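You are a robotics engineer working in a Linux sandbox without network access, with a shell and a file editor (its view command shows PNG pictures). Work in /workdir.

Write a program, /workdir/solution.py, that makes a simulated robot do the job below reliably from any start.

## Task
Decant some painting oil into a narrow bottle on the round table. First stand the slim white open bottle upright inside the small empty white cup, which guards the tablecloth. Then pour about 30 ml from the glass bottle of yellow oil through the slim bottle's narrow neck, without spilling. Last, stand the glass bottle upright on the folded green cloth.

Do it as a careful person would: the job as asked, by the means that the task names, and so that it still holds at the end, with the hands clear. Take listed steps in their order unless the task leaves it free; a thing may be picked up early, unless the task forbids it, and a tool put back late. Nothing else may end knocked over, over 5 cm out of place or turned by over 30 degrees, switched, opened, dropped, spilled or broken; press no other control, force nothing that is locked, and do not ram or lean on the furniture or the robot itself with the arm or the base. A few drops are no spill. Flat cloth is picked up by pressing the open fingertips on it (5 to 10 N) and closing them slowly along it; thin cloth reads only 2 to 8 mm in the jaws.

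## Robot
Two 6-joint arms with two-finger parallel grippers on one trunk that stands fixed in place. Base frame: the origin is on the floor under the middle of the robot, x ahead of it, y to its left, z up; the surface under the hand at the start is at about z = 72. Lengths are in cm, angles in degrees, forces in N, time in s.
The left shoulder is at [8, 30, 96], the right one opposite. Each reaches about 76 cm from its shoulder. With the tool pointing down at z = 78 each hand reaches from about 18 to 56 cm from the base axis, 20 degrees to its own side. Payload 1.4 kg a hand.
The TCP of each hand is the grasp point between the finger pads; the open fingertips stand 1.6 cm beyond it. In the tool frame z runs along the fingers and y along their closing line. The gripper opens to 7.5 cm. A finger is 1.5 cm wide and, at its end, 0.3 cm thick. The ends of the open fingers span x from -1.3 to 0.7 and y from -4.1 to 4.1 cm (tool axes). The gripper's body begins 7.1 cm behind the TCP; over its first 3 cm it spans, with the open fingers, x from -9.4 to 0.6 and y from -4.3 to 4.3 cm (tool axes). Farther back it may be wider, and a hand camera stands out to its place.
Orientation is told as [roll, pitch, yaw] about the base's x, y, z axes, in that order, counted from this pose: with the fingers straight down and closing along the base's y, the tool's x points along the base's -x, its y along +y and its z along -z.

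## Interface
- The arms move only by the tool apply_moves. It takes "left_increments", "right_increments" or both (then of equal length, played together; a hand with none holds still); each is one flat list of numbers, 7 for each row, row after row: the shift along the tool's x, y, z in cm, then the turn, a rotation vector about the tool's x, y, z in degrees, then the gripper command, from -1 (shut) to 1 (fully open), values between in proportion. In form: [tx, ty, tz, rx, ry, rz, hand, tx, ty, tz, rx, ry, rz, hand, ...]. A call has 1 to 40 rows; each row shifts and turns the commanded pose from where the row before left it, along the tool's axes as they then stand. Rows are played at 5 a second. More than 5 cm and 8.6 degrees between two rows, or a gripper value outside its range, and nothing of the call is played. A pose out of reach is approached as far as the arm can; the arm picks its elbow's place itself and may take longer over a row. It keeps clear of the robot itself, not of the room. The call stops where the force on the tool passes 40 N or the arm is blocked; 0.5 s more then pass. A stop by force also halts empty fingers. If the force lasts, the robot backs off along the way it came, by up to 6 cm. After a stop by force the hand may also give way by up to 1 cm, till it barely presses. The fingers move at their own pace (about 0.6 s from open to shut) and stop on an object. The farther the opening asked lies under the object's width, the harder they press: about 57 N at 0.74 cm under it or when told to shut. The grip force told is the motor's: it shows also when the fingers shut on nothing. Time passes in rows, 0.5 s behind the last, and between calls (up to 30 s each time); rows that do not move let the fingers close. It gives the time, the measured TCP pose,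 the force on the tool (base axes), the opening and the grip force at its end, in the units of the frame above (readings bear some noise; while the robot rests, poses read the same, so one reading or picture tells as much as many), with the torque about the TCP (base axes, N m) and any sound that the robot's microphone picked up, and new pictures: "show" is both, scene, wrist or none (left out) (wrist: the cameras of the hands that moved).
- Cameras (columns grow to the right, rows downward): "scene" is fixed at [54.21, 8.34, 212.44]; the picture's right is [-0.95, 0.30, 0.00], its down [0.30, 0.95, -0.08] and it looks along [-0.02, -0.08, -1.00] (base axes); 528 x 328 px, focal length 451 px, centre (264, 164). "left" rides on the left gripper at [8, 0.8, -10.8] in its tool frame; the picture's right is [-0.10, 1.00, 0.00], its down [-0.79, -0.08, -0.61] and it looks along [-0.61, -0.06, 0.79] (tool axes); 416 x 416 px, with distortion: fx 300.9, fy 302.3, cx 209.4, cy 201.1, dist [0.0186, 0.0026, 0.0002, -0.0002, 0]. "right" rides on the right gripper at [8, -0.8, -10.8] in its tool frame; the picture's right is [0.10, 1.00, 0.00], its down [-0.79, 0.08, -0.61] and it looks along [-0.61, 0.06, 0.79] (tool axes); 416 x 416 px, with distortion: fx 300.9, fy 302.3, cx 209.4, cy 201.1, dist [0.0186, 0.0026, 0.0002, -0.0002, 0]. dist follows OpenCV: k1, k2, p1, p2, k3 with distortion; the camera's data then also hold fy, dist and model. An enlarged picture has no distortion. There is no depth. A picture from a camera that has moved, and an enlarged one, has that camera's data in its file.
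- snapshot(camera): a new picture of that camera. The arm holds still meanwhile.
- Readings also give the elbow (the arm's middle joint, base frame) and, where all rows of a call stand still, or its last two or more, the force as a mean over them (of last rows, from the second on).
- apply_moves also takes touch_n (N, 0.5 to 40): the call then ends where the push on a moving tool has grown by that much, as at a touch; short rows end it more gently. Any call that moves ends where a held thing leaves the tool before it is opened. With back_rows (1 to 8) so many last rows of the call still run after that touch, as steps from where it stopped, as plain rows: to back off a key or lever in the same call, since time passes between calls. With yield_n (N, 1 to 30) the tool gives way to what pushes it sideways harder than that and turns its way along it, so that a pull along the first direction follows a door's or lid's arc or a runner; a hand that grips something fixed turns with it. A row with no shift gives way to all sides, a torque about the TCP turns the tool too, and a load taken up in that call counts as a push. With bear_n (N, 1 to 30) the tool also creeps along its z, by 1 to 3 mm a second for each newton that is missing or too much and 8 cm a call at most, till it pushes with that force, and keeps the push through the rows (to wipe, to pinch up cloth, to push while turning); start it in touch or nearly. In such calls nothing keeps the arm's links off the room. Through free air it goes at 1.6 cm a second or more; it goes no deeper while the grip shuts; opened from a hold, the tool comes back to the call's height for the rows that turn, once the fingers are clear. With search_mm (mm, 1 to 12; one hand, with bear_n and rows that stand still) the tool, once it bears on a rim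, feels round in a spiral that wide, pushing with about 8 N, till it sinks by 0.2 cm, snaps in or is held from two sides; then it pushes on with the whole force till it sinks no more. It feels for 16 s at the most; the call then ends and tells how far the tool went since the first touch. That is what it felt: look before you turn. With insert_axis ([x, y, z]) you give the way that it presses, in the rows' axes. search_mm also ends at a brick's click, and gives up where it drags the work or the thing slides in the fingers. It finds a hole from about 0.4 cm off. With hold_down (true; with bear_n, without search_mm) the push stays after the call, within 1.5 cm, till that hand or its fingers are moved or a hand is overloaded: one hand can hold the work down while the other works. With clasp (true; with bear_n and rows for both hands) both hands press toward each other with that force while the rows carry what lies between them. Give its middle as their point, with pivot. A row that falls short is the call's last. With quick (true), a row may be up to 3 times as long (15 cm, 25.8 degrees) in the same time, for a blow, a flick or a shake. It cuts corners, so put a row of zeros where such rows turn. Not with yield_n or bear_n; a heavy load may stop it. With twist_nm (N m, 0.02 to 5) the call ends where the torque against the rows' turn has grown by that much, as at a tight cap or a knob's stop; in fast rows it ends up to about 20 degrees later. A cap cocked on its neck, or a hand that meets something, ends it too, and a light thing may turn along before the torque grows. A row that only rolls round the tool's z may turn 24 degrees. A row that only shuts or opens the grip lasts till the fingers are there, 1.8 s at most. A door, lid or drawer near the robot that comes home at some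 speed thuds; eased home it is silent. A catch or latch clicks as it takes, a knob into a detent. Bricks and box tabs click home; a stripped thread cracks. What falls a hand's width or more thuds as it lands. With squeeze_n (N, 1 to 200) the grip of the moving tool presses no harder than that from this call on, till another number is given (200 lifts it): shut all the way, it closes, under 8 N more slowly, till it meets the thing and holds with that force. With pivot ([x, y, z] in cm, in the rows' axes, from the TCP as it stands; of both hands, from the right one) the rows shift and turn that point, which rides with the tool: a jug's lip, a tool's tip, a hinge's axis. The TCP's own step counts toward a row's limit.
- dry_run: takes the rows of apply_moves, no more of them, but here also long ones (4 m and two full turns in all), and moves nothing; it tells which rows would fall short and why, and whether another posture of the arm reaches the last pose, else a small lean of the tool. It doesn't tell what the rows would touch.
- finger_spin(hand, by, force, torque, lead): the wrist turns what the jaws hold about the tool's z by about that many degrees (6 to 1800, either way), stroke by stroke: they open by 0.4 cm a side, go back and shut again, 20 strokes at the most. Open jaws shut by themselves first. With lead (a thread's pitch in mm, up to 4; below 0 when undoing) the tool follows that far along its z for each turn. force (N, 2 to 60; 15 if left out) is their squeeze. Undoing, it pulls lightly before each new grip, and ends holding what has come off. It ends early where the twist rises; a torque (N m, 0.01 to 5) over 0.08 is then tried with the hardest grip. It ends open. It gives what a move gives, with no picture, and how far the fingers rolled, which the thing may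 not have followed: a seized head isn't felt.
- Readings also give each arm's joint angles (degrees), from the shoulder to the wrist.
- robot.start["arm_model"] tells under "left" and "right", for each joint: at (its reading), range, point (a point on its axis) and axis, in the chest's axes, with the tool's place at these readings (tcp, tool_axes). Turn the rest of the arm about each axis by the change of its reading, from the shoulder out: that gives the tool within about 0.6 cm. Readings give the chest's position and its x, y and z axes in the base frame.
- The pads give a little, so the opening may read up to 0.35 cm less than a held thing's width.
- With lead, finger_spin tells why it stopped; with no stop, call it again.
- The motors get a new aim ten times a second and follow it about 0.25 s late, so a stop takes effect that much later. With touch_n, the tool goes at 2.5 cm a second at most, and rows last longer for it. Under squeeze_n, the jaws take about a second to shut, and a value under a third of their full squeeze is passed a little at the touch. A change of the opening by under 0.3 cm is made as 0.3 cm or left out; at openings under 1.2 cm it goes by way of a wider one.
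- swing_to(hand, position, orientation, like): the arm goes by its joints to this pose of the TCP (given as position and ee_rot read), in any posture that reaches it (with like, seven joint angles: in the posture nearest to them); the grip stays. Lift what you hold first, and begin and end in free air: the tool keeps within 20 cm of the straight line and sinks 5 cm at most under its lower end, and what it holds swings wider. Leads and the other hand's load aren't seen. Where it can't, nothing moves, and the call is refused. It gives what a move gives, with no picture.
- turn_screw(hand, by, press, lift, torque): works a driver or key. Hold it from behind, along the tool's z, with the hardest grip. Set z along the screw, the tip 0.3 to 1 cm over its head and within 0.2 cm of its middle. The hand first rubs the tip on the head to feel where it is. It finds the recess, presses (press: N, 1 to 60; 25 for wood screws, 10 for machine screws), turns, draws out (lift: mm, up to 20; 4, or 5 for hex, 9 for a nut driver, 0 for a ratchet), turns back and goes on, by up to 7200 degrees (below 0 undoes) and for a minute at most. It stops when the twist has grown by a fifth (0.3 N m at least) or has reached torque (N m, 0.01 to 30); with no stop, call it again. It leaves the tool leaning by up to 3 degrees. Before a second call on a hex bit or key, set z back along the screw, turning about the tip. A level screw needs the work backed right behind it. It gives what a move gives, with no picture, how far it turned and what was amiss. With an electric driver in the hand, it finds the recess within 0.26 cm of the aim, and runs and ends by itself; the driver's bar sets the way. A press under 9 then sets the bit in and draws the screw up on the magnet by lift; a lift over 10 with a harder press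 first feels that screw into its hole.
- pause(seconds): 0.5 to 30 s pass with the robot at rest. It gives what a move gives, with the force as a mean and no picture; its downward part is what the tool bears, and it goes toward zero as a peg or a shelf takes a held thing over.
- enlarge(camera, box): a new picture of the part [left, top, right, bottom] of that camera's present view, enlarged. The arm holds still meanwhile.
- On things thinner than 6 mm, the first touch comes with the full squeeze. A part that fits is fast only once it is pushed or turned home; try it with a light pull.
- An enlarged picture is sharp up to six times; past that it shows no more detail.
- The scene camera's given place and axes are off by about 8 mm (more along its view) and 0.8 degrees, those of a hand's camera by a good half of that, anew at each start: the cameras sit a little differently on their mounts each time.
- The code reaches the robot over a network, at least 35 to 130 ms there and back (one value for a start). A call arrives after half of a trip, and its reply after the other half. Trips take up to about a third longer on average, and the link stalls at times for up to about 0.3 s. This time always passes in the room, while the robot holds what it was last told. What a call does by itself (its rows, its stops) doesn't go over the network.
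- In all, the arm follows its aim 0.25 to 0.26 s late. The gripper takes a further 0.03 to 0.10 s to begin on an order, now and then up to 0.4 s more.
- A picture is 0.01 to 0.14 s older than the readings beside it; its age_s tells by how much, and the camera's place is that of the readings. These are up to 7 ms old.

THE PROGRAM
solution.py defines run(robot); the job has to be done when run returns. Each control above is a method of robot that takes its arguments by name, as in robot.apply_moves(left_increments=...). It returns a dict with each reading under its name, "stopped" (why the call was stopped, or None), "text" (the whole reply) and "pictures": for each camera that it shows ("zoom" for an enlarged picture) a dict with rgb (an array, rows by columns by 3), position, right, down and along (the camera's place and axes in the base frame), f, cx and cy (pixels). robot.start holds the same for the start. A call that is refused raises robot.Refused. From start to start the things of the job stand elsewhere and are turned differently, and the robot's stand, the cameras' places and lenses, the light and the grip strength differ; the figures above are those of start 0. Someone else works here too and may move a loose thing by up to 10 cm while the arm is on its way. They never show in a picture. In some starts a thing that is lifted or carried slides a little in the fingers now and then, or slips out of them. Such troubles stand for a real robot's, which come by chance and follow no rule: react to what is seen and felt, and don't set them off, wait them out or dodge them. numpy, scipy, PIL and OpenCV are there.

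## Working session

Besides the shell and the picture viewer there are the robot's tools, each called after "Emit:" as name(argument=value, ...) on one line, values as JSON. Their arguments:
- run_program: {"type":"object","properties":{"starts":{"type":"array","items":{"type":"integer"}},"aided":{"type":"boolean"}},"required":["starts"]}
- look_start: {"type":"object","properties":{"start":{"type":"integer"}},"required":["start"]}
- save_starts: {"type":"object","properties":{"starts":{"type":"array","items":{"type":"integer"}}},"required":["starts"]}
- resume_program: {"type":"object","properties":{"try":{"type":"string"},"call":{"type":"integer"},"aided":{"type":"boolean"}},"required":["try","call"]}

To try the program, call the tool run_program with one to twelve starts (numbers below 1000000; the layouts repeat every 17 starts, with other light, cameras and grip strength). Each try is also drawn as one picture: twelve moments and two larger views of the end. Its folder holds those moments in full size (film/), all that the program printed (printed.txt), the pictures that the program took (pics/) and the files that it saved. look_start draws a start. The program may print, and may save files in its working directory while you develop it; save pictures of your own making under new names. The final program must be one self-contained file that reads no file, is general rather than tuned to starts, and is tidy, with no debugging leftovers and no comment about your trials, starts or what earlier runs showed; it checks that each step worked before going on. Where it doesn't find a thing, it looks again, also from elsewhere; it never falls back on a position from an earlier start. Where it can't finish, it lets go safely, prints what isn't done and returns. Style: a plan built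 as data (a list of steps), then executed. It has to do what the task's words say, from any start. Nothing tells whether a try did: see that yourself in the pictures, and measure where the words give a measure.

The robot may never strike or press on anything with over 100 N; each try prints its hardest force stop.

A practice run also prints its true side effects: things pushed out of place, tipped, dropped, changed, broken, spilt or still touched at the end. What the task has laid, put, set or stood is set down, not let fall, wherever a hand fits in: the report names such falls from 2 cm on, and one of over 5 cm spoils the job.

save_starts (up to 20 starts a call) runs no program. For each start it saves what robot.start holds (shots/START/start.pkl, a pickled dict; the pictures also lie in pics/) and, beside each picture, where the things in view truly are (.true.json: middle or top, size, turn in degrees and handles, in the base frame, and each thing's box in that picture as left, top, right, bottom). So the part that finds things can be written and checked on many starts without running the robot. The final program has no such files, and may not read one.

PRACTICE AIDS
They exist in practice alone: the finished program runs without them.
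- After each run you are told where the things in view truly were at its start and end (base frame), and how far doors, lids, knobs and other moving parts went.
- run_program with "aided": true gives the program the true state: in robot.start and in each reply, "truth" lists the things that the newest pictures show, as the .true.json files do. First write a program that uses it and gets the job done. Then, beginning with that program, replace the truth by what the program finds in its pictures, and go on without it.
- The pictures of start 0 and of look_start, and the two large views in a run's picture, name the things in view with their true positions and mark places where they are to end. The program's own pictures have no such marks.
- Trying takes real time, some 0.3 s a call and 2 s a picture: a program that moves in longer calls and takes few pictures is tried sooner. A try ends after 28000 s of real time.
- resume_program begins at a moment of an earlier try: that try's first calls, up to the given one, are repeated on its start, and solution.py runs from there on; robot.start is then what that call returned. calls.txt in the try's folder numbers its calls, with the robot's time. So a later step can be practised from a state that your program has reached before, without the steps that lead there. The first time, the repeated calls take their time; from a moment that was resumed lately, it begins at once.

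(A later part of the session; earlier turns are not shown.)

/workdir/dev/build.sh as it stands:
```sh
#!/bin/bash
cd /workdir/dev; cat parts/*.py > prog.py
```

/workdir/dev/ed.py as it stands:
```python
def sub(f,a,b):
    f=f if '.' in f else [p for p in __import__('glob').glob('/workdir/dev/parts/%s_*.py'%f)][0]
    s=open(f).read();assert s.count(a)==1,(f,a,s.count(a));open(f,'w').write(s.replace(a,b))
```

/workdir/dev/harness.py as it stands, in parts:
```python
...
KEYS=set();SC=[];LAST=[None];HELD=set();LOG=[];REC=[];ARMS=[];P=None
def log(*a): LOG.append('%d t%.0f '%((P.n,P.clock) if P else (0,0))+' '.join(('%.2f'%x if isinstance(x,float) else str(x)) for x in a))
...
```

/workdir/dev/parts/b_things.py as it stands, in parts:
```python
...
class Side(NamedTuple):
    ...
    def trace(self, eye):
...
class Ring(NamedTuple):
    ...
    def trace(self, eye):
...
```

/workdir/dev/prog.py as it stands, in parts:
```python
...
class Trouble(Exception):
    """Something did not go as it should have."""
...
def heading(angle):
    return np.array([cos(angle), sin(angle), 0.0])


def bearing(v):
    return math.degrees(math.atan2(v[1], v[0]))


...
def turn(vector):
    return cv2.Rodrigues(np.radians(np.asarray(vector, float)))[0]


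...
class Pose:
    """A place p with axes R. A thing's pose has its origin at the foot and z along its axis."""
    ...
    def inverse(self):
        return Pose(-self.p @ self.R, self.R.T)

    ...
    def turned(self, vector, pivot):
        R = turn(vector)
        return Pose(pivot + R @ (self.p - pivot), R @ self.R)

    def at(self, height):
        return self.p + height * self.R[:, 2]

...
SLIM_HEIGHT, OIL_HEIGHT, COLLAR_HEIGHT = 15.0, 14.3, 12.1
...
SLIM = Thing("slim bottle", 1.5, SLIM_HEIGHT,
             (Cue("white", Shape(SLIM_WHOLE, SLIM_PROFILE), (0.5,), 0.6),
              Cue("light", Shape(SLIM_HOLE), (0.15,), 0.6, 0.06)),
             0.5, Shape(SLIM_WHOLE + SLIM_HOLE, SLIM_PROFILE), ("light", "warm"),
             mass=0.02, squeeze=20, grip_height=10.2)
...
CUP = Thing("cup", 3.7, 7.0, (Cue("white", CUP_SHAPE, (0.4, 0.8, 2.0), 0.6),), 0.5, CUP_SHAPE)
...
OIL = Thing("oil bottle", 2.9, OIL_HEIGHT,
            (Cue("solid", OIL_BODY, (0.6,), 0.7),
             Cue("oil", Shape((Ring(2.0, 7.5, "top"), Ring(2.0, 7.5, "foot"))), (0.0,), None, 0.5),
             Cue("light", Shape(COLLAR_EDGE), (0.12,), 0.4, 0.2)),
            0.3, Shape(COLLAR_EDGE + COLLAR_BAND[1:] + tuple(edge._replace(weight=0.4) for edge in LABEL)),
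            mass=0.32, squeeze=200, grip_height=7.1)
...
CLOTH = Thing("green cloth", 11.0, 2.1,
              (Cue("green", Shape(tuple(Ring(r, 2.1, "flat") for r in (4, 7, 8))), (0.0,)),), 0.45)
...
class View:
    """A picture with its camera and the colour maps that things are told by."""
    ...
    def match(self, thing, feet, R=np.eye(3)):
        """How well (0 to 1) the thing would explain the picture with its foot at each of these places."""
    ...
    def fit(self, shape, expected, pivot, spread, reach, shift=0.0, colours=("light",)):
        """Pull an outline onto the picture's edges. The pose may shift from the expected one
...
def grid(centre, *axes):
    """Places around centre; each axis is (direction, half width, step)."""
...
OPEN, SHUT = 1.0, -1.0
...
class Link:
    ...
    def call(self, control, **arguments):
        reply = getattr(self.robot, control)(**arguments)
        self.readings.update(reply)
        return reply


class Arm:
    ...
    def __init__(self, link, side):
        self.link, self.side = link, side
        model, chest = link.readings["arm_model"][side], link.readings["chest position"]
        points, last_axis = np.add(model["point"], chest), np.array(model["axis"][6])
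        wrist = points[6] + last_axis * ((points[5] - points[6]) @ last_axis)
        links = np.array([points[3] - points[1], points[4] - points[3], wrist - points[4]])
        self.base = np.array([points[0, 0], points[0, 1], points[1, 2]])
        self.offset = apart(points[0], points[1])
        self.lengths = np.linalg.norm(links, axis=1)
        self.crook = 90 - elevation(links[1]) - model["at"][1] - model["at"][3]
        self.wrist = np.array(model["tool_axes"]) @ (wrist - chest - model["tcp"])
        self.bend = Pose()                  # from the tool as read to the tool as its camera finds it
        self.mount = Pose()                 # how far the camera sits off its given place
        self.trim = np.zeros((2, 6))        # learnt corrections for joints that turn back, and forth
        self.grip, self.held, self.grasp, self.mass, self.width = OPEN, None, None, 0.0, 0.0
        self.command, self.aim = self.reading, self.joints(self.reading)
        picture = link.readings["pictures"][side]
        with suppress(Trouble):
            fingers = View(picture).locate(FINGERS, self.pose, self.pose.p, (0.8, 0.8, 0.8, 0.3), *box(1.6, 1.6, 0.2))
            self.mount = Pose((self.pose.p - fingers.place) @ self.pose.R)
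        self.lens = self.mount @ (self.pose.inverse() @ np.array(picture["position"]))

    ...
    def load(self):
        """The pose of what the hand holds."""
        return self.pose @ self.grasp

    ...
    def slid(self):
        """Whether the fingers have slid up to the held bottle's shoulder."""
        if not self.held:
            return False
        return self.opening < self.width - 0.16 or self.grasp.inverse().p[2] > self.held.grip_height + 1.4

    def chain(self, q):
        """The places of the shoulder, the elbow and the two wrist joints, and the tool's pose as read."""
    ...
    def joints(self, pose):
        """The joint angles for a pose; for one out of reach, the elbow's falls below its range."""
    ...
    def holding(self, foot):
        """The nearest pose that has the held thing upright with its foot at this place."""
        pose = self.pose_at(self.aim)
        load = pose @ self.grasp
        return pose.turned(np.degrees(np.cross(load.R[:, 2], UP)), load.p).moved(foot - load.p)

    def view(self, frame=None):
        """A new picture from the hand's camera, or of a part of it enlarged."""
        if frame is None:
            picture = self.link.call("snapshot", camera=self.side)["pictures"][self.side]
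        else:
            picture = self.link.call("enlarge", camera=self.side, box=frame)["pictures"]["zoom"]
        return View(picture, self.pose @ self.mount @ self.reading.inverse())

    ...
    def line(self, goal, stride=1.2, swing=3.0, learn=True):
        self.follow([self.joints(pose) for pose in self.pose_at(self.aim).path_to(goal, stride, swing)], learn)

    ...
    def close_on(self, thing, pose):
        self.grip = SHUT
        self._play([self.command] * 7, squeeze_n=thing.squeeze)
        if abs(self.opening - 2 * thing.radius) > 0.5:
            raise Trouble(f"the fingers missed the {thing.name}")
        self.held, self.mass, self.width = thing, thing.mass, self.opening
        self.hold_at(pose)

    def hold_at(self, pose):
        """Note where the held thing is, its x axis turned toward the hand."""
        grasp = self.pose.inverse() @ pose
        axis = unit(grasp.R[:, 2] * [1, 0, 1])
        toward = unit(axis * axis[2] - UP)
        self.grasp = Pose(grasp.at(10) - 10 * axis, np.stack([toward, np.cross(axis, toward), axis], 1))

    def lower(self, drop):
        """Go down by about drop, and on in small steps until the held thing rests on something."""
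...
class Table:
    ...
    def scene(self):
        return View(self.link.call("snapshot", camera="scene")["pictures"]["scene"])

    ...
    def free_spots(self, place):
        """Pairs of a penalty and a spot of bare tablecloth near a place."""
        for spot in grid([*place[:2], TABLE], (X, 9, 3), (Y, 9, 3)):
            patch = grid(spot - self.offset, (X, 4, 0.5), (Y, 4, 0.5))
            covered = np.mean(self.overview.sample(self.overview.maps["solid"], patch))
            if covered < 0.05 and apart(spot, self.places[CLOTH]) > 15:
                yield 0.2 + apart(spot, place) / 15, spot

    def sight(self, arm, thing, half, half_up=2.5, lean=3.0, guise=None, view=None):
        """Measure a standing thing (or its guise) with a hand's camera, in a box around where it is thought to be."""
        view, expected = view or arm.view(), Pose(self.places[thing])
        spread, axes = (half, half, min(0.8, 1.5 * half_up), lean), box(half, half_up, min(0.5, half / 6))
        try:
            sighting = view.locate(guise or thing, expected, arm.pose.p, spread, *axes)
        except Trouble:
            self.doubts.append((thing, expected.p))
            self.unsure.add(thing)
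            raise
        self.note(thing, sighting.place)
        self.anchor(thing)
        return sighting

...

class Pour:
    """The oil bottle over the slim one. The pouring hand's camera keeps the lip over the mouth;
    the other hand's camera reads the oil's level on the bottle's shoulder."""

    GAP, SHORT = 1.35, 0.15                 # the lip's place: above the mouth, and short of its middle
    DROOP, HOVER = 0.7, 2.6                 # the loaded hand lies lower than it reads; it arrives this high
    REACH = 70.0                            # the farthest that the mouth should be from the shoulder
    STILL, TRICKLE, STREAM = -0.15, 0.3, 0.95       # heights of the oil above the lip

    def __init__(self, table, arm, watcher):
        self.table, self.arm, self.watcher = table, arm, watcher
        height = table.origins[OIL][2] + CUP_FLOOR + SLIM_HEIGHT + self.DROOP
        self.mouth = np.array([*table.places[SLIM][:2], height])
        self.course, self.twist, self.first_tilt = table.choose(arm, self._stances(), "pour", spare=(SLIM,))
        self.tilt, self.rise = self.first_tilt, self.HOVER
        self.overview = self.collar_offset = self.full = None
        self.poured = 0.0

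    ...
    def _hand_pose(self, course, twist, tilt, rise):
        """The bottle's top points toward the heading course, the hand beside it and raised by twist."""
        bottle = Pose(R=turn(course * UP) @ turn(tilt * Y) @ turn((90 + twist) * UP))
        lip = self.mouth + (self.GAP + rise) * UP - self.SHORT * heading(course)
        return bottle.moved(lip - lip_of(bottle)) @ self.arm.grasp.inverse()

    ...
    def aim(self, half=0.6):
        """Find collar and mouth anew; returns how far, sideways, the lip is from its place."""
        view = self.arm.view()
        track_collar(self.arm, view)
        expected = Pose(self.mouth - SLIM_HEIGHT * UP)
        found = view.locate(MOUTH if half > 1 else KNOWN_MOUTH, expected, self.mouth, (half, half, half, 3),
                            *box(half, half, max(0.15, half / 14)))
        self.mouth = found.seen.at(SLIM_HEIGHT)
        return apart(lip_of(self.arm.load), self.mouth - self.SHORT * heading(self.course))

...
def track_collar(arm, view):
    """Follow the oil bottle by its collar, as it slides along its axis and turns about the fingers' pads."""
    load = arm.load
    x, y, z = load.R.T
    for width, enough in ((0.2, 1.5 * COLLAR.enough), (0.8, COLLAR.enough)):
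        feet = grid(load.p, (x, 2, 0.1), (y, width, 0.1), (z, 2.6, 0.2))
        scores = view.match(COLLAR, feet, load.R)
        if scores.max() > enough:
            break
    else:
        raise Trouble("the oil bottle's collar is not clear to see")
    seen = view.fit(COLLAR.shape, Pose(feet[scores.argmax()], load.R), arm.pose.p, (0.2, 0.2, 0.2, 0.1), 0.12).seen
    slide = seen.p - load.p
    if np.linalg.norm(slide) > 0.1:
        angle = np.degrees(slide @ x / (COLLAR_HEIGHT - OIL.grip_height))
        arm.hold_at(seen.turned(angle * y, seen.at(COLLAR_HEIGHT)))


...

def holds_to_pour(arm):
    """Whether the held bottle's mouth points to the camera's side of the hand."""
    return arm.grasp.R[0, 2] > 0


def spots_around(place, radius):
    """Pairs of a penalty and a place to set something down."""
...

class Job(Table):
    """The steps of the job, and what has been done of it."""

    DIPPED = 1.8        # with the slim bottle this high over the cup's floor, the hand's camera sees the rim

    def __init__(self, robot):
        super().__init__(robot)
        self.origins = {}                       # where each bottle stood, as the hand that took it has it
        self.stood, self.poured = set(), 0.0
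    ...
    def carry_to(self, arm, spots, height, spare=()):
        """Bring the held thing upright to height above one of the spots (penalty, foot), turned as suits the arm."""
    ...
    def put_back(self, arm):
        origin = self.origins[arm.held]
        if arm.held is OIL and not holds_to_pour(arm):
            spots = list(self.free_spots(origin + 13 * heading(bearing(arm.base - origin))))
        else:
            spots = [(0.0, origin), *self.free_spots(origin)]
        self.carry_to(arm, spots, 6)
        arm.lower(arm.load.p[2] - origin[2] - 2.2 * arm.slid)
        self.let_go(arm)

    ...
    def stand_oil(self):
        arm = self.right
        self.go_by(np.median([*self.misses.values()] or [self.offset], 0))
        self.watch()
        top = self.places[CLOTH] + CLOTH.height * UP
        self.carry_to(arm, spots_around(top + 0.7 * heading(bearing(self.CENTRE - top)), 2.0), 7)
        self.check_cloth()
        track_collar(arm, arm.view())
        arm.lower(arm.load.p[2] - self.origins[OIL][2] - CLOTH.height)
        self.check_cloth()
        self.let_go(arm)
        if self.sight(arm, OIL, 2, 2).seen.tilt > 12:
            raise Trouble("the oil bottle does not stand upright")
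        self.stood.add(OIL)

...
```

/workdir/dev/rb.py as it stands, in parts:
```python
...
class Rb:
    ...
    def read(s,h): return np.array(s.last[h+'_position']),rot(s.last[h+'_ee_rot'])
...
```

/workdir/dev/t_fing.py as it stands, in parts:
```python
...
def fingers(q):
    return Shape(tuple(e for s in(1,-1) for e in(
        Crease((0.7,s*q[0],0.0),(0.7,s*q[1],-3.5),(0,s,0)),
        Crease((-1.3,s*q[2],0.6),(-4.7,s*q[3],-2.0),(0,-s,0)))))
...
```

View /workdir/dev/m.png

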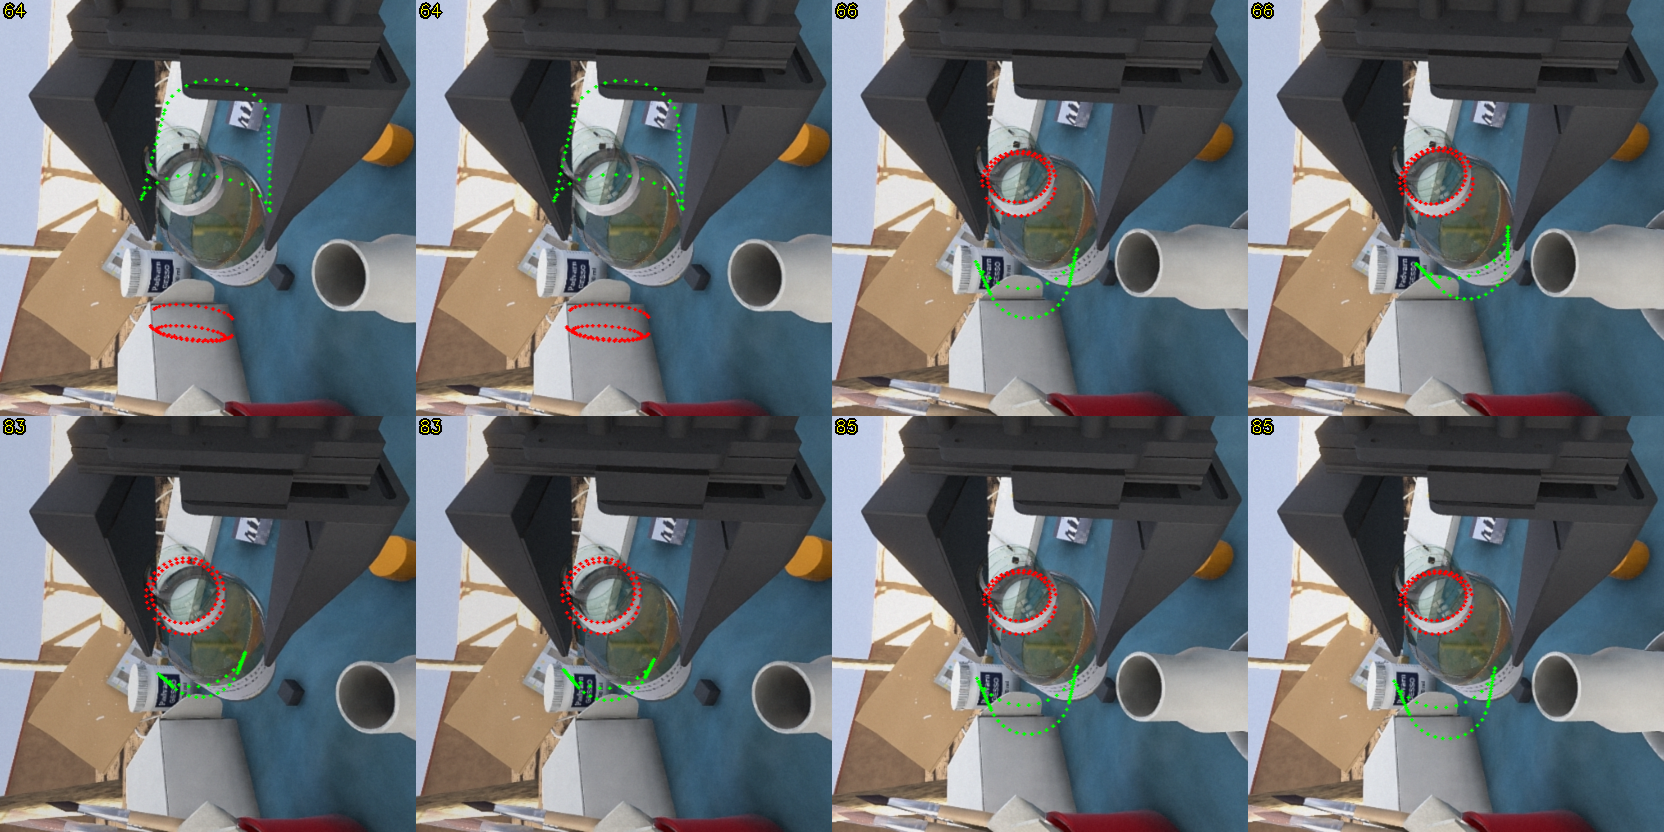

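```bash
cd /workdir/dev; cat > /tmp/e.py <<'E'
from ed import sub
sub('d','''        self.grip, self.held, self.grasp, self.mass, self.width = OPEN, None, None, 0.0, 0.0
''','''        self.grip, self.held, self.grasp, self.mass, self.width = OPEN, None, None, 0.0, 0.0
        self.astray = False                 # the held thing was last not seen where it should be
''')
sub('d','''        """Whether the fingers have slid up to the held bottle's shoulder."""
        if not self.held:
            return False
        return self.opening < self.width - 0.16 or self.grasp.inverse().p[2] > self.held.grip_height + 1.4
''','''        """Whether the fingers have slid up to the held bottle's shoulder, or it has swung round in them."""
        if not self.held:
            return False
        high = self.grasp.inverse().p[2] > self.held.grip_height + 1.4
        return high or self.astray or self.opening < self.width - 0.16
''')
sub('d','''        self.held, self.mass, self.width = thing, thing.mass, self.opening
''','''        self.held, self.mass, self.width, self.astray = thing, thing.mass, self.opening, False
''')
sub('f','''    else:
        raise Trouble("the oil bottle's collar is not clear to see")
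''','''    arm.astray = scores.max() <= enough
    if arm.astray:
        raise Trouble("the oil bottle's collar is not clear to see")
''')
sub('f','''        self.table, self.arm, self.watcher = table, arm, watcher
''','''        self.table, self.arm, self.watcher, self.grasp = table, arm, watcher, arm.grasp
''')
sub('f','@ self.arm.grasp.inverse()','@ self.grasp.inverse()')
sub('f','''        except Trouble:
            self.mouth = self.mouth + 0.8''','''        except Trouble:
            if not holds_to_pour(self.arm):
                raise
            self.mouth = self.mouth + 0.8''')
sub('f','''        track_collar(self.arm, view)
        expected =''','''        track_collar(self.arm, view)
        if not holds_to_pour(self.arm):
            raise Trouble("the oil bottle has slid in the fingers")
        self.grasp = self.arm.grasp
        expected =''')
sub('g','''def holds_to_pour(arm):
    """Whether the held bottle's mouth points to the camera's side of the hand."""
    return arm.grasp.R[0, 2] > 0


''','')
sub('f','''class Pour:
''','''def slant_of(arm):
    """The angle from the fingers, backward, to the held bottle's axis; positive toward the camera."""
    x, _, z = arm.grasp.R[:, 2]
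    return math.degrees(math.atan2(x, -z))


def holds_to_pour(arm):
    return not arm.slid and 30 < slant_of(arm) < 66


class Pour:
''')
sub('g','''class Job(Table):''','''def track_oil(arm, view):
    """Find the oil bottle that hangs over the table, at whatever slant it has come to in the fingers."""
    def best_match(angle):
        pose = arm.load.turned(angle * arm.load.R[:, 1], arm.pose.p)
        x, y, z = pose.R.T
        feet = grid(pose.at(-1.0), (x, 1.2, 0.2), (y, 0.6, 0.2), (z, 2.4, 0.3))
        scores = view.match(OIL, feet, pose.R)
        return scores.max(), Pose(feet[scores.argmax()], pose.R)

    with suppress(Trouble):
        track_collar(arm, view)
    if arm.slid:
        score, pose = max(map(best_match, range(-45, 46, 5)), key=lambda match: match[0])
        if score > OIL.enough:
            arm.hold_at(view.fit(OIL.shape, pose, pose.at(COLLAR_HEIGHT), (0.3, 0.3, 0.3, 4), 0.3).seen)


def straighten(arm):
    """Turn the hand until the bottle in it is seen to be upright."""
    foot = arm.load.p
    for _ in range(3):
        (track_slim if arm.held is SLIM else track_oil)(arm, arm.view())
        if arm.load.tilt < 5:
            return
        arm.line(arm.holding(foot), 0.8, 2.0)


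class Job(Table):''')
sub('g','''        origin = self.origins[arm.held]
        if arm.held is OIL and not holds_to_pour(arm):
            spots = list(self.free_spots(origin + 13 * heading(bearing(arm.base - origin))))
        else:
            spots = [(0.0, origin), *self.free_spots(origin)]
        self.carry_to(arm, spots, 6)
''','''        origin = self.origins[arm.held]
        if arm.held is OIL and slant_of(arm) < -20:
            self.carry_to(arm, list(self.free_spots(origin + 13 * heading(bearing(arm.base - origin)))), 6)
        else:
            self.carry_to(arm, [(0.0, origin), *self.free_spots(origin)], 6)
            straighten(arm)
''')
sub('g','''        track_collar(arm, arm.view())
        arm.lower(arm.load.p[2] - self.origins[OIL][2] - CLOTH.height)''','''        straighten(arm)
        arm.lower(arm.load.p[2] - self.origins[OIL][2] - CLOTH.height)''')
E
PYTHONPATH=.:$PYTHONPATH python /tmp/e.py; ./build.sh; awk 'length>120{print FILENAME": "FNR}' parts/*.py
cat > extra_resume.txt <<'E'
import re
RUN,CALL,LAYOUT='041_start169',66,16
def nums(s): return [float(x) for x in re.findall(r'-?\d+\.?\d*',s)]
_Job=prog.Job
def factory(robot):
    live=robot.start;st=pickle.load(open(f'/workdir/shots/{LAYOUT}/start.pkl','rb'))
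    log('LIVE KEYS',list(live))
    robot.start=st;job=_Job(robot);robot.start=live
    job.link.call('pause',seconds=0.5)
    L=[l for l in open(f'/workdir/runs/{RUN}/trace.txt').read().split('\n') if l[:1].isdigit() and int(l.split()[0])<=CALL]
    R=[r for r in pickle.load(open(f'/workdir/runs/{RUN}/trace.pkl','rb')) if r['n']<=CALL]
    for a in job.arms:
        a.mount=Pose(nums([l for l in L if 'mount '+a.side in l][0].split('[')[1]))
    a=job.right;a.bend=Pose(R=turn(nums([l for l in L if 'GRIP' in l][-1].split('bend')[1])))
    for b in job.arms: b.command,b.aim=b.reading,b.joints(b.pose)
    gap=np.array(nums([l for l in L if ' GAP ' in l][-1].split(' q [')[1])[:6])
    a.command=a.chain(a.joints(a.pose)+gap)[1]
    m=[m for r in R for m in r['marks'] if m.get('thing')=='COLLAR'][-1]
    a.held,a.mass,a.width,a.grip=OIL,OIL.mass,5.71,SHUT;a.hold_at(Pose(*m['expected']));a.astray=True
    job.origins={OIL:np.array([48.9,3.3,73.2]),SLIM:np.array([60.2,6.1,72.9])};job.nested=True
    v=job.scene();job.overview=View([r for r in R if r['pic']['rgb'].shape[1]==528][0]['pic'])
    for t,p in((CUP,[61.8,12.4,72]),(CLOTH,[53.9,-17.2,72])):
        job.places[t]=job.spots[t]=np.array(p,float);job.marks[t]=0.8;job.views[t]=job.overview
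    job.places[SLIM]=job.places[CUP].copy();job.marks[OIL]=0.6;job.upset=True
    return job
prog.Job=factory
E
cp extra_resume.txt extra.py; cat ../solution.py
```

```text
import sys
sys.path.insert(0,'/workdir/dev')
from harness import run
```

Emit:
resume_program(try="041_start169", call=66, aided=true)

```text
start 169: the program ran to its end; ended at 347 s after 63 calls; force stops 0; side effects: oil bottle tipped; spilled 89 ml or g; something was spilt; picture: runs/042_start169/film.png
truly, at the start (base frame, cm): empty varnish bottle middle [60.2, 6.1, 79.5], turned 34.0 degrees; mixing cup top [64.5, 14.3, 72.4], turned 139.0 degrees; linseed oil bottle middle [49.0, 3.5, 79.1], turned -112.0 degrees; folded cleaning cloth middle [54.6, -16.7, 73.0], turned -169.0 degrees; water tub middle [53.9, -44.8, 78.2], turned -153.0 degrees; white bottle cap middle [37.5, -2.1, 73.1], turned -135.0 degrees; mixing cup middle [64.5, 14.3, 75.5], turned 139.0 degrees; paint tube middle [68.8, -34.4, 72.7], turned 130.0 degrees; paint tube middle [70.3, -36.1, 72.7], turned 130.0 degrees; tube cap middle [72.4, -31.4, 73.1], turned 130.0 degrees; paint tube middle [71.9, -37.9, 72.7], turned 130.0 degrees; tube cap middle [73.9, -33.1, 73.1], turned 130.0 degrees; narrow white paintbrush middle [76.3, 25.2, 79.2], turned -157.0 degrees; paint tube middle [73.2, -39.8, 72.7], turned 130.0 degrees; tube cap middle [75.5, -34.9, 73.1], turned 130.0 degrees; red brush pot middle [77.3, 26.7, 77.0], turned -135.0 degrees
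truly, at the end (base frame, cm): empty varnish bottle middle [62.3, 12.3, 79.9], turned 42.0 degrees; mixing cup top [62.0, 12.6, 72.4], turned 141.0 degrees; linseed oil bottle middle [50.4, -0.7, 74.9], turned -152.0 degrees; folded cleaning cloth middle [54.6, -16.7, 73.0], turned -169.0 degrees; water tub middle [53.9, -44.8, 78.2], turned -153.0 degrees; white bottle cap middle [37.5, -2.1, 73.1], turned -135.0 degrees; mixing cup middle [62.0, 12.6, 75.5], turned 141.0 degrees
truly, parts that move: charcoal box tray slides from 0 (shut) to 82 (open) mm: 0 at the start, 0 to 0 on the way, 0 at the end
setback: the oil bottle is not where it was expected
setback: the oil bottle is not to be seen
setback: the oil bottle is not to be seen
setback: the oil bottle is not to be seen
setback: the oil bottle is not to be seen
setback: the oil bottle is not to be seen
not done: find the things; see that it stands upright; pick up the oil bottle; pour 30 ml into the slim bottle; stand the oil bottle on the cloth; take the hands clear
```

```bash
cd /workdir; ls dev dev/parts; cat runs/042_start169/trace.txt | tail -80
```

```text
dev:
__pycache__
brief.py
build.sh
draw.py
e1.py
e2.py
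e3.py
e4.py
e5.py
e6.py
e7.py
e8.py
ed.py
extra.py
extra_mover.txt
extra_resume.txt
fr.py
grid.py
gset.py
gz.py
harness.py
kin.py
m.png
m1.png
mont.py
multi.py
ov0.png
ov1.png
ov2.png
overview.py
parts
parts_v1
prog.py
prog_v1.py
rb.py
rect.py
replay.py
scan.py
show.py
sim.py
stub.py
t_arm.py
t_band.py
t_cloth.py
t_clut.py
t_col.py
t_col2.py
t_col3.py
t_col4.py
t_col5.py
t_col6.py
t_col7.py
t_colview.py
t_crop.py
t_fing.py
t_first.py
t_first2.py
t_first3.py
t_front.py
t_g2.py
t_g3.py
t_g4.py
t_g5.py
t_g6.py
t_g7.py
t_g8.py
t_gauge.py
t_grasp.py
t_harness.py
t_held.py
t_held2.py
t_left.py
t_level.py
t_mkcol.py
t_mount.py
t_near.py
t_near2.py
t_pour.py
t_put.py
t_reach.py
t_replay.py
t_route.py
t_scene.py
t_stance.py
t_stream.py
t_stream2.py
t_strip.py
t_track.py
t_wide.py
t_z.py
t_zlim.py
vol.py
zoom.py

dev/parts:
a_geometry.py
b_things.py
c_vision.py
d_arm.py
e_table.py
f_pour.py
g_job.py
0 t147 mount right [ 0.18 -0.26 -0.04]
1 t148 KEYS pause True True [67.9, 14.1, -67.8]
2 t148 KEYS snapshot False False None
2 t148 ## free the hands after a setback
3 t151 KEYS apply_moves True True [67.9, 14.1, -67.8]
3 t151 l 5 at [58.9 29.2 91.8] err [-0.01  0.03  0.37] dq [-0.   0.3 -1.6  1.4  0.3  0.4] sl 7 op 7.48
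4 t157 l 25 at [31.  33.1 98.9] err [ 0.04  0.1  -0.06] dq [ 0.2 -0.3  0.3 -0.5 -0.   0.3] sl 10 op 7.48
5 t165   GAP 5.0 cm 2.7 lead 3.4 q [ 0.  -0.5 -1.1 -3.4  0.7  0.2] sag [ 0.  -1.3 -0.9 -3.1  0.9  0.4] trim [0. 0. 0.] [0. 0. 0.] F [-7.5, -2.0, -1.5]
6 t171   GAP 3.2 cm 1.2 lead 2.4 q [-0.1  0.1 -1.   0.4  3.1 -0.5] sag [ 0.  -0.5 -0.4  0.2  2.7  0.1] trim [0. 0. 0.] [0. 0. 0.] F [0.0, 0.6, -3.4]
7 t177   GAP 3.2 cm 1.3 lead 2.7 q [-0.3 -0.4 -0.8  0.2  2.9 -0.6] sag [ 0.  -0.6 -0.5 -0.6  2.8  0. ] trim [0. 0. 0.] [0. 0. 0.] F [-1.9, 1.1, -3.6]
7 t177 r 76 at [ 36.9 -20.9  91. ] err [-0.11  0.1  -0.33] dq [ 0.3  0.1  0.5 -0.5 -0.4  0.6] sl 18 op 5.59 T [ 37.  -19.7  86.9] 36
7 t177 ## set a bottle down to take it anew
8 t185   GAP 3.2 cm 1.5 lead 2.9 q [-0.2 -0.7 -0.6  0.   2.8 -0.5] sag [ 0.  -0.9 -0.5 -0.4  2.8  0. ] trim [-0.  -0.3  0.3] [-0.1 -0.1  0.2] F [-0.9, 0.5, -3.5]
9 t191   GAP 2.9 cm 1.6 lead 3.0 q [-0.  -0.6 -0.7 -0.3  2.5 -0.1] sag [ 0.  -1.1 -0.6 -0.7  2.8  0. ] trim [-0.  -0.3  0.3] [-0.1 -0.1  0.2] F [2.3, 0.3, -2.7]
9 t191 r 51 at [48.9  3.3 86.5] err [-0.04 -0.06  0.01] dq [-0.1 -0.   0.1  0.2  0.1 -0.2] sl 14 op 5.59 T [48.4  4.3 82. ] 35
10 t191   inhand true-own [-1.14 -0.19 -4.37] tilt 35 own 0
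10 t191   see COLLAR sc 0.11 q 0.00 d [0. 0. 0.]
11 t197   GAP 3.0 cm 1.5 lead 2.9 q [-0.1 -0.4 -0.8 -0.5  2.4 -0.2] sag [ 0.  -1.1 -0.6 -0.7  2.8  0. ] trim [-0.  -0.3  0.3] [-0.1 -0.2  0.1] F [-7.3, -1.6, -2.2]
11 t197 r 4 at [48.9  3.3 84. ] err [-0.09 -0.04  0.08] dq [-0.  -0.2  0.2  0.3  0.1  0. ] sl 14 op 5.56 T [48.4  4.3 79.5] 35
12 t198   GAP 2.5 cm 1.1 lead 3.0 q [-0.  -0.4 -0.4  0.8  2.5 -0.2] sag [ 0.  -1.1 -0.6 -0.7  2.8  0. ] trim [ 0.  -0.4  0.1] [ 0.  -0.2 -0. ] F [3.1, 1.2, -2.2]
12 t198 r 2 at [49.4  3.4 83.9] err [0.45 0.13 0.38] dq [-0.  -0.2 -0.3 -1.1 -0.   0.1] sl 14 op 5.56 T [49.   4.5 79.4] 34
13 t200   GAP 1.7 cm 0.7 lead 3.0 q [ 0.1 -0.  -0.6  0.5  1.6 -0.2] sag [ 0.  -1.1 -0.6 -0.7  2.8  0. ] trim [ 0.  -0.4  0.1] [ 0.  -0.2 -0. ] F [-0.8, -0.4, -1.7]
13 t200 r 2 at [49.3  3.4 83.9] err [0.32 0.1  0.77] dq [-0.1 -0.5 -0.1 -0.8  0.8  0.1] sl 14 op 5.56 T [48.9  4.4 79.4] 34
14 t201 r 3 at [49.2  3.4 83.9] err [ 0.28  0.07 -0.02] dq [-0.   0.3 -0.3 -0.9  0.  -0.1] sl 14 op 5.56 T [48.9  4.4 79.4] 34
15 t203 MOVED linseed oil bottle [48.9  4.4 79.4] -> [50.4 -0.7 74.9] tilt 90
16 t206 r 9 at [49.4  1.1 93.8] err [-0.07  0.03 -0.02] dq [ 0.1 -0.1  0.   0.1 -0.2 -0. ] sl 17 op 7.48
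16 t206 ## see that it stands upright
17 t211 l 17 at [49.1 15.7 88.1] err [-0.03  0.19 -0.07] dq [ 0.2 -0.2  0.5 -0.4  0.1 -0. ] sl 35 op 7.48
18 t211   see CUP sc 0.79 q 0.87 (0.46 0.87 0.87) d [-0.32 -0.58  0.57] lean [-0.5 -2.7 -0. ] true-place [ 0.52  0.78 -0.57]
18 t211   see NECK sc 0.76 q 0.93 (0.93 0.87 0.93) d [-0.13 -0.24 -0.09] lean [-0.1 -0.2 -0. ] 
18 t211 ## pick up the oil bottle
19 t216 l 17 at [30.9 32.9 99.1] err [-0.11 -0.08  0.07] dq [-0.  -0.5  0.3 -0.1 -0.1 -0.1] sl 10 op 7.48
20 t223 r 22 at [38.  -4.3 96.2] err [ 0.11  0.07 -0.02] dq [-0.1  0.3 -0.3  0.1  0.2  0.2] sl 32 op 7.48
21 t223 watch 0.06 0.75 0.88 oil  [49.   2.8]e[ 1.4 -3.5] cup [62.  11.8]e[0.  0.8] gree [ 54.6 -17.3]e[0.  0.6]
22 t223   see OIL sc 0.02 q 0.31 (0.22 0.31) d [7.47 6.35 0.22] lean [ 0.7 -2.3  0. ] true-place [-6.05 -9.88 -5.86]
22 t223   see OIL sc 0.07 q 0.40 (0.23 0.40) d [10.99  8.45 -0.49] lean [ 0.5  1.1 -0. ] true-place [ -9.57 -11.98  -5.15]
22 t223 ## setback: the oil bottle is not where it was expected
22 t223 ## free the hands after a setback
23 t231 r 20 at [ 30.8 -33.   99. ] err [-0.18  0.05  0.02] dq [ 0.2 -0.1  0.2  0.3 -0.2  0.1] sl 7 op 7.48
23 t231 ## find the things
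26 t239 l 14 at [46.  24.4 96.9] err [0.06 0.24 0.17] dq [ 0.3 -0.3 -0.  -0.   0.2  0.2] sl 16 op 7.48
28 t244 l 14 at [31.  32.9 99.1] err [ 0.01 -0.04  0.07] dq [-0.1 -0.1 -0.1  0.1 -0.   0.1] sl 10 op 7.48
29 t249 r 12 at [ 43.3 -19.   96.8] err [0.06 0.1  0.02] dq [ 0.1  0.  -0.1 -0.2 -0.1  0.4] sl 17 op 7.48
31 t253 r 12 at [ 31.  -32.8  99. ] err [0.04 0.21 0.01] dq [ 0.2  0.1 -0.1  0.1  0.4  0.1] sl 7 op 7.48
31 t253 survey 0.05 0.05 0.04 0.05 oil  [49.   2.8]e[ 1.4 -3.5] cup [62.  11.8]e[0.  0.8] gree [ 54.6 -17.3]e[0.  0.6]
31 t253 ## setback: the oil bottle is not to be seen
31 t253 ## free the hands after a setback
31 t253 ## find the things
34 t261 l 14 at [46.  24.4 96.8] err [0.07 0.21 0.05] dq [ 0.2 -0.3  0.3 -0.3  0.2  0. ] sl 16 op 7.48
36 t266 l 14 at [30.9 33.  99. ] err [-0.08  0.04  0.04] dq [-0.   0.  -0.1  0.2  0.1  0.3] sl 10 op 7.48
37 t271 r 12 at [ 43.3 -19.   96.8] err [0.08 0.11 0.02] dq [ 0.2 -0.  -0.  -0.3 -0.3  0.5] sl 17 op 7.48
39 t275 r 12 at [ 30.8 -32.8  99.1] err [-0.22  0.25  0.08] dq [ 0.3 -0.4  0.3  0.3  0.3 -0.1] sl 7 op 7.48
39 t275 survey 0.05 0.05 0.08 0.06 oil  [49.   2.8]e[ 1.4 -3.5] cup [62.  11.8]e[0.  0.8] gree [ 54.6 -17.3]e[0.  0.6]
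39 t275 ## setback: the oil bottle is not to be seen
39 t275 ## free the hands after a setback
39 t275 ## find the things
42 t284 l 14 at [45.9 24.3 96.8] err [0.02 0.16 0.05] dq [ 0.1 -0.3  0.3 -0.3  0.4 -0.1] sl 16 op 7.48
44 t288 l 14 at [30.9 33.  99.1] err [-0.14  0.01  0.11] dq [ 0.1 -0.2 -0.   0.3 -0.1  0.4] sl 10 op 7.48
45 t294 r 12 at [ 43.1 -19.   96.6] err [-0.1   0.05 -0.18] dq [ 0.1 -0.3  0.9 -0.7 -0.2  0.4] sl 17 op 7.48
47 t298 r 12 at [ 31.  -32.8  99. ] err [0.   0.25 0.03] dq [ 0.4  0.2 -0.2  0.3  0.2  0.1] sl 7 op 7.48
47 t298 survey 0.05 0.06 0.08 0.07 oil  [49.   2.8]e[ 1.4 -3.5] cup [62.  11.8]e[0.  0.8] gree [ 54.6 -17.3]e[0.  0.6]
47 t298 ## setback: the oil bottle is not to be seen
47 t298 ## free the hands after a setback
47 t298 ## find the things
50 t308 l 14 at [45.8 24.4 96.8] err [-0.1   0.29  0.09] dq [ 0.2 -0.4  0.3  0.   0.4  0. ] sl 16 op 7.48
52 t313 l 14 at [31.  32.9 99.1] err [-0.01 -0.08  0.13] dq [-0.2  0.1 -0.3  0.4  0.   0. ] sl 10 op 7.48
53 t319 r 12 at [ 43.2 -19.   96.6] err [-0.01  0.07 -0.16] dq [ 0.1 -0.1  0.5 -0.6 -0.1  0.3] sl 17 op 7.48
55 t323 r 12 at [ 30.9 -32.9  98.9] err [-0.13  0.09 -0.08] dq [ 0.   0.1  0.2  0.2  0.3 -0.1] sl 7 op 7.48
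55 t323 survey 0.05 0.05 0.05 0.06 oil  [49.   2.8]e[ 1.4 -3.5] cup [62.  11.8]e[0.  0.8] gree [ 54.6 -17.3]e[0.  0.6]
55 t323 ## setback: the oil bottle is not to be seen
55 t323 ## free the hands after a setback
55 t323 ## find the things
58 t333 l 14 at [46.  24.4 96.8] err [0.14 0.21 0.07] dq [ 0.2 -0.  -0.1 -0.1  0.3  0. ] sl 16 op 7.48
60 t337 l 14 at [30.8 33.1 99.1] err [-0.22  0.13  0.08] dq [ 0.3 -0.2  0.1  0.4  0.   0.5] sl 10 op 7.48
61 t343 r 12 at [ 43.2 -19.1  96.8] err [ 0.04 -0.02  0.02] dq [-0.  -0.3  0.4 -0.5 -0.1  0.2] sl 17 op 7.48
63 t347 r 12 at [ 30.8 -32.8  99. ] err [-0.25  0.17  0.03] dq [ 0.2 -0.1  0.2  0.5  0.1  0.2] sl 7 op 7.48
63 t347 survey 0.05 0.05 0.04 0.06 oil  [49.   2.8]e[ 1.4 -3.5] cup [62.  11.8]e[0.  0.8] gree [ 54.6 -17.3]e[0.  0.6]
63 t347 ## setback: the oil bottle is not to be seen
63 t347 ## free the hands after a setback
63 t347 ## not done: find the things; see that it stands upright; pick up the oil bottle; pour 30 ml into the slim bottle; stand the oil bottle on the cloth; take the hands clear
```

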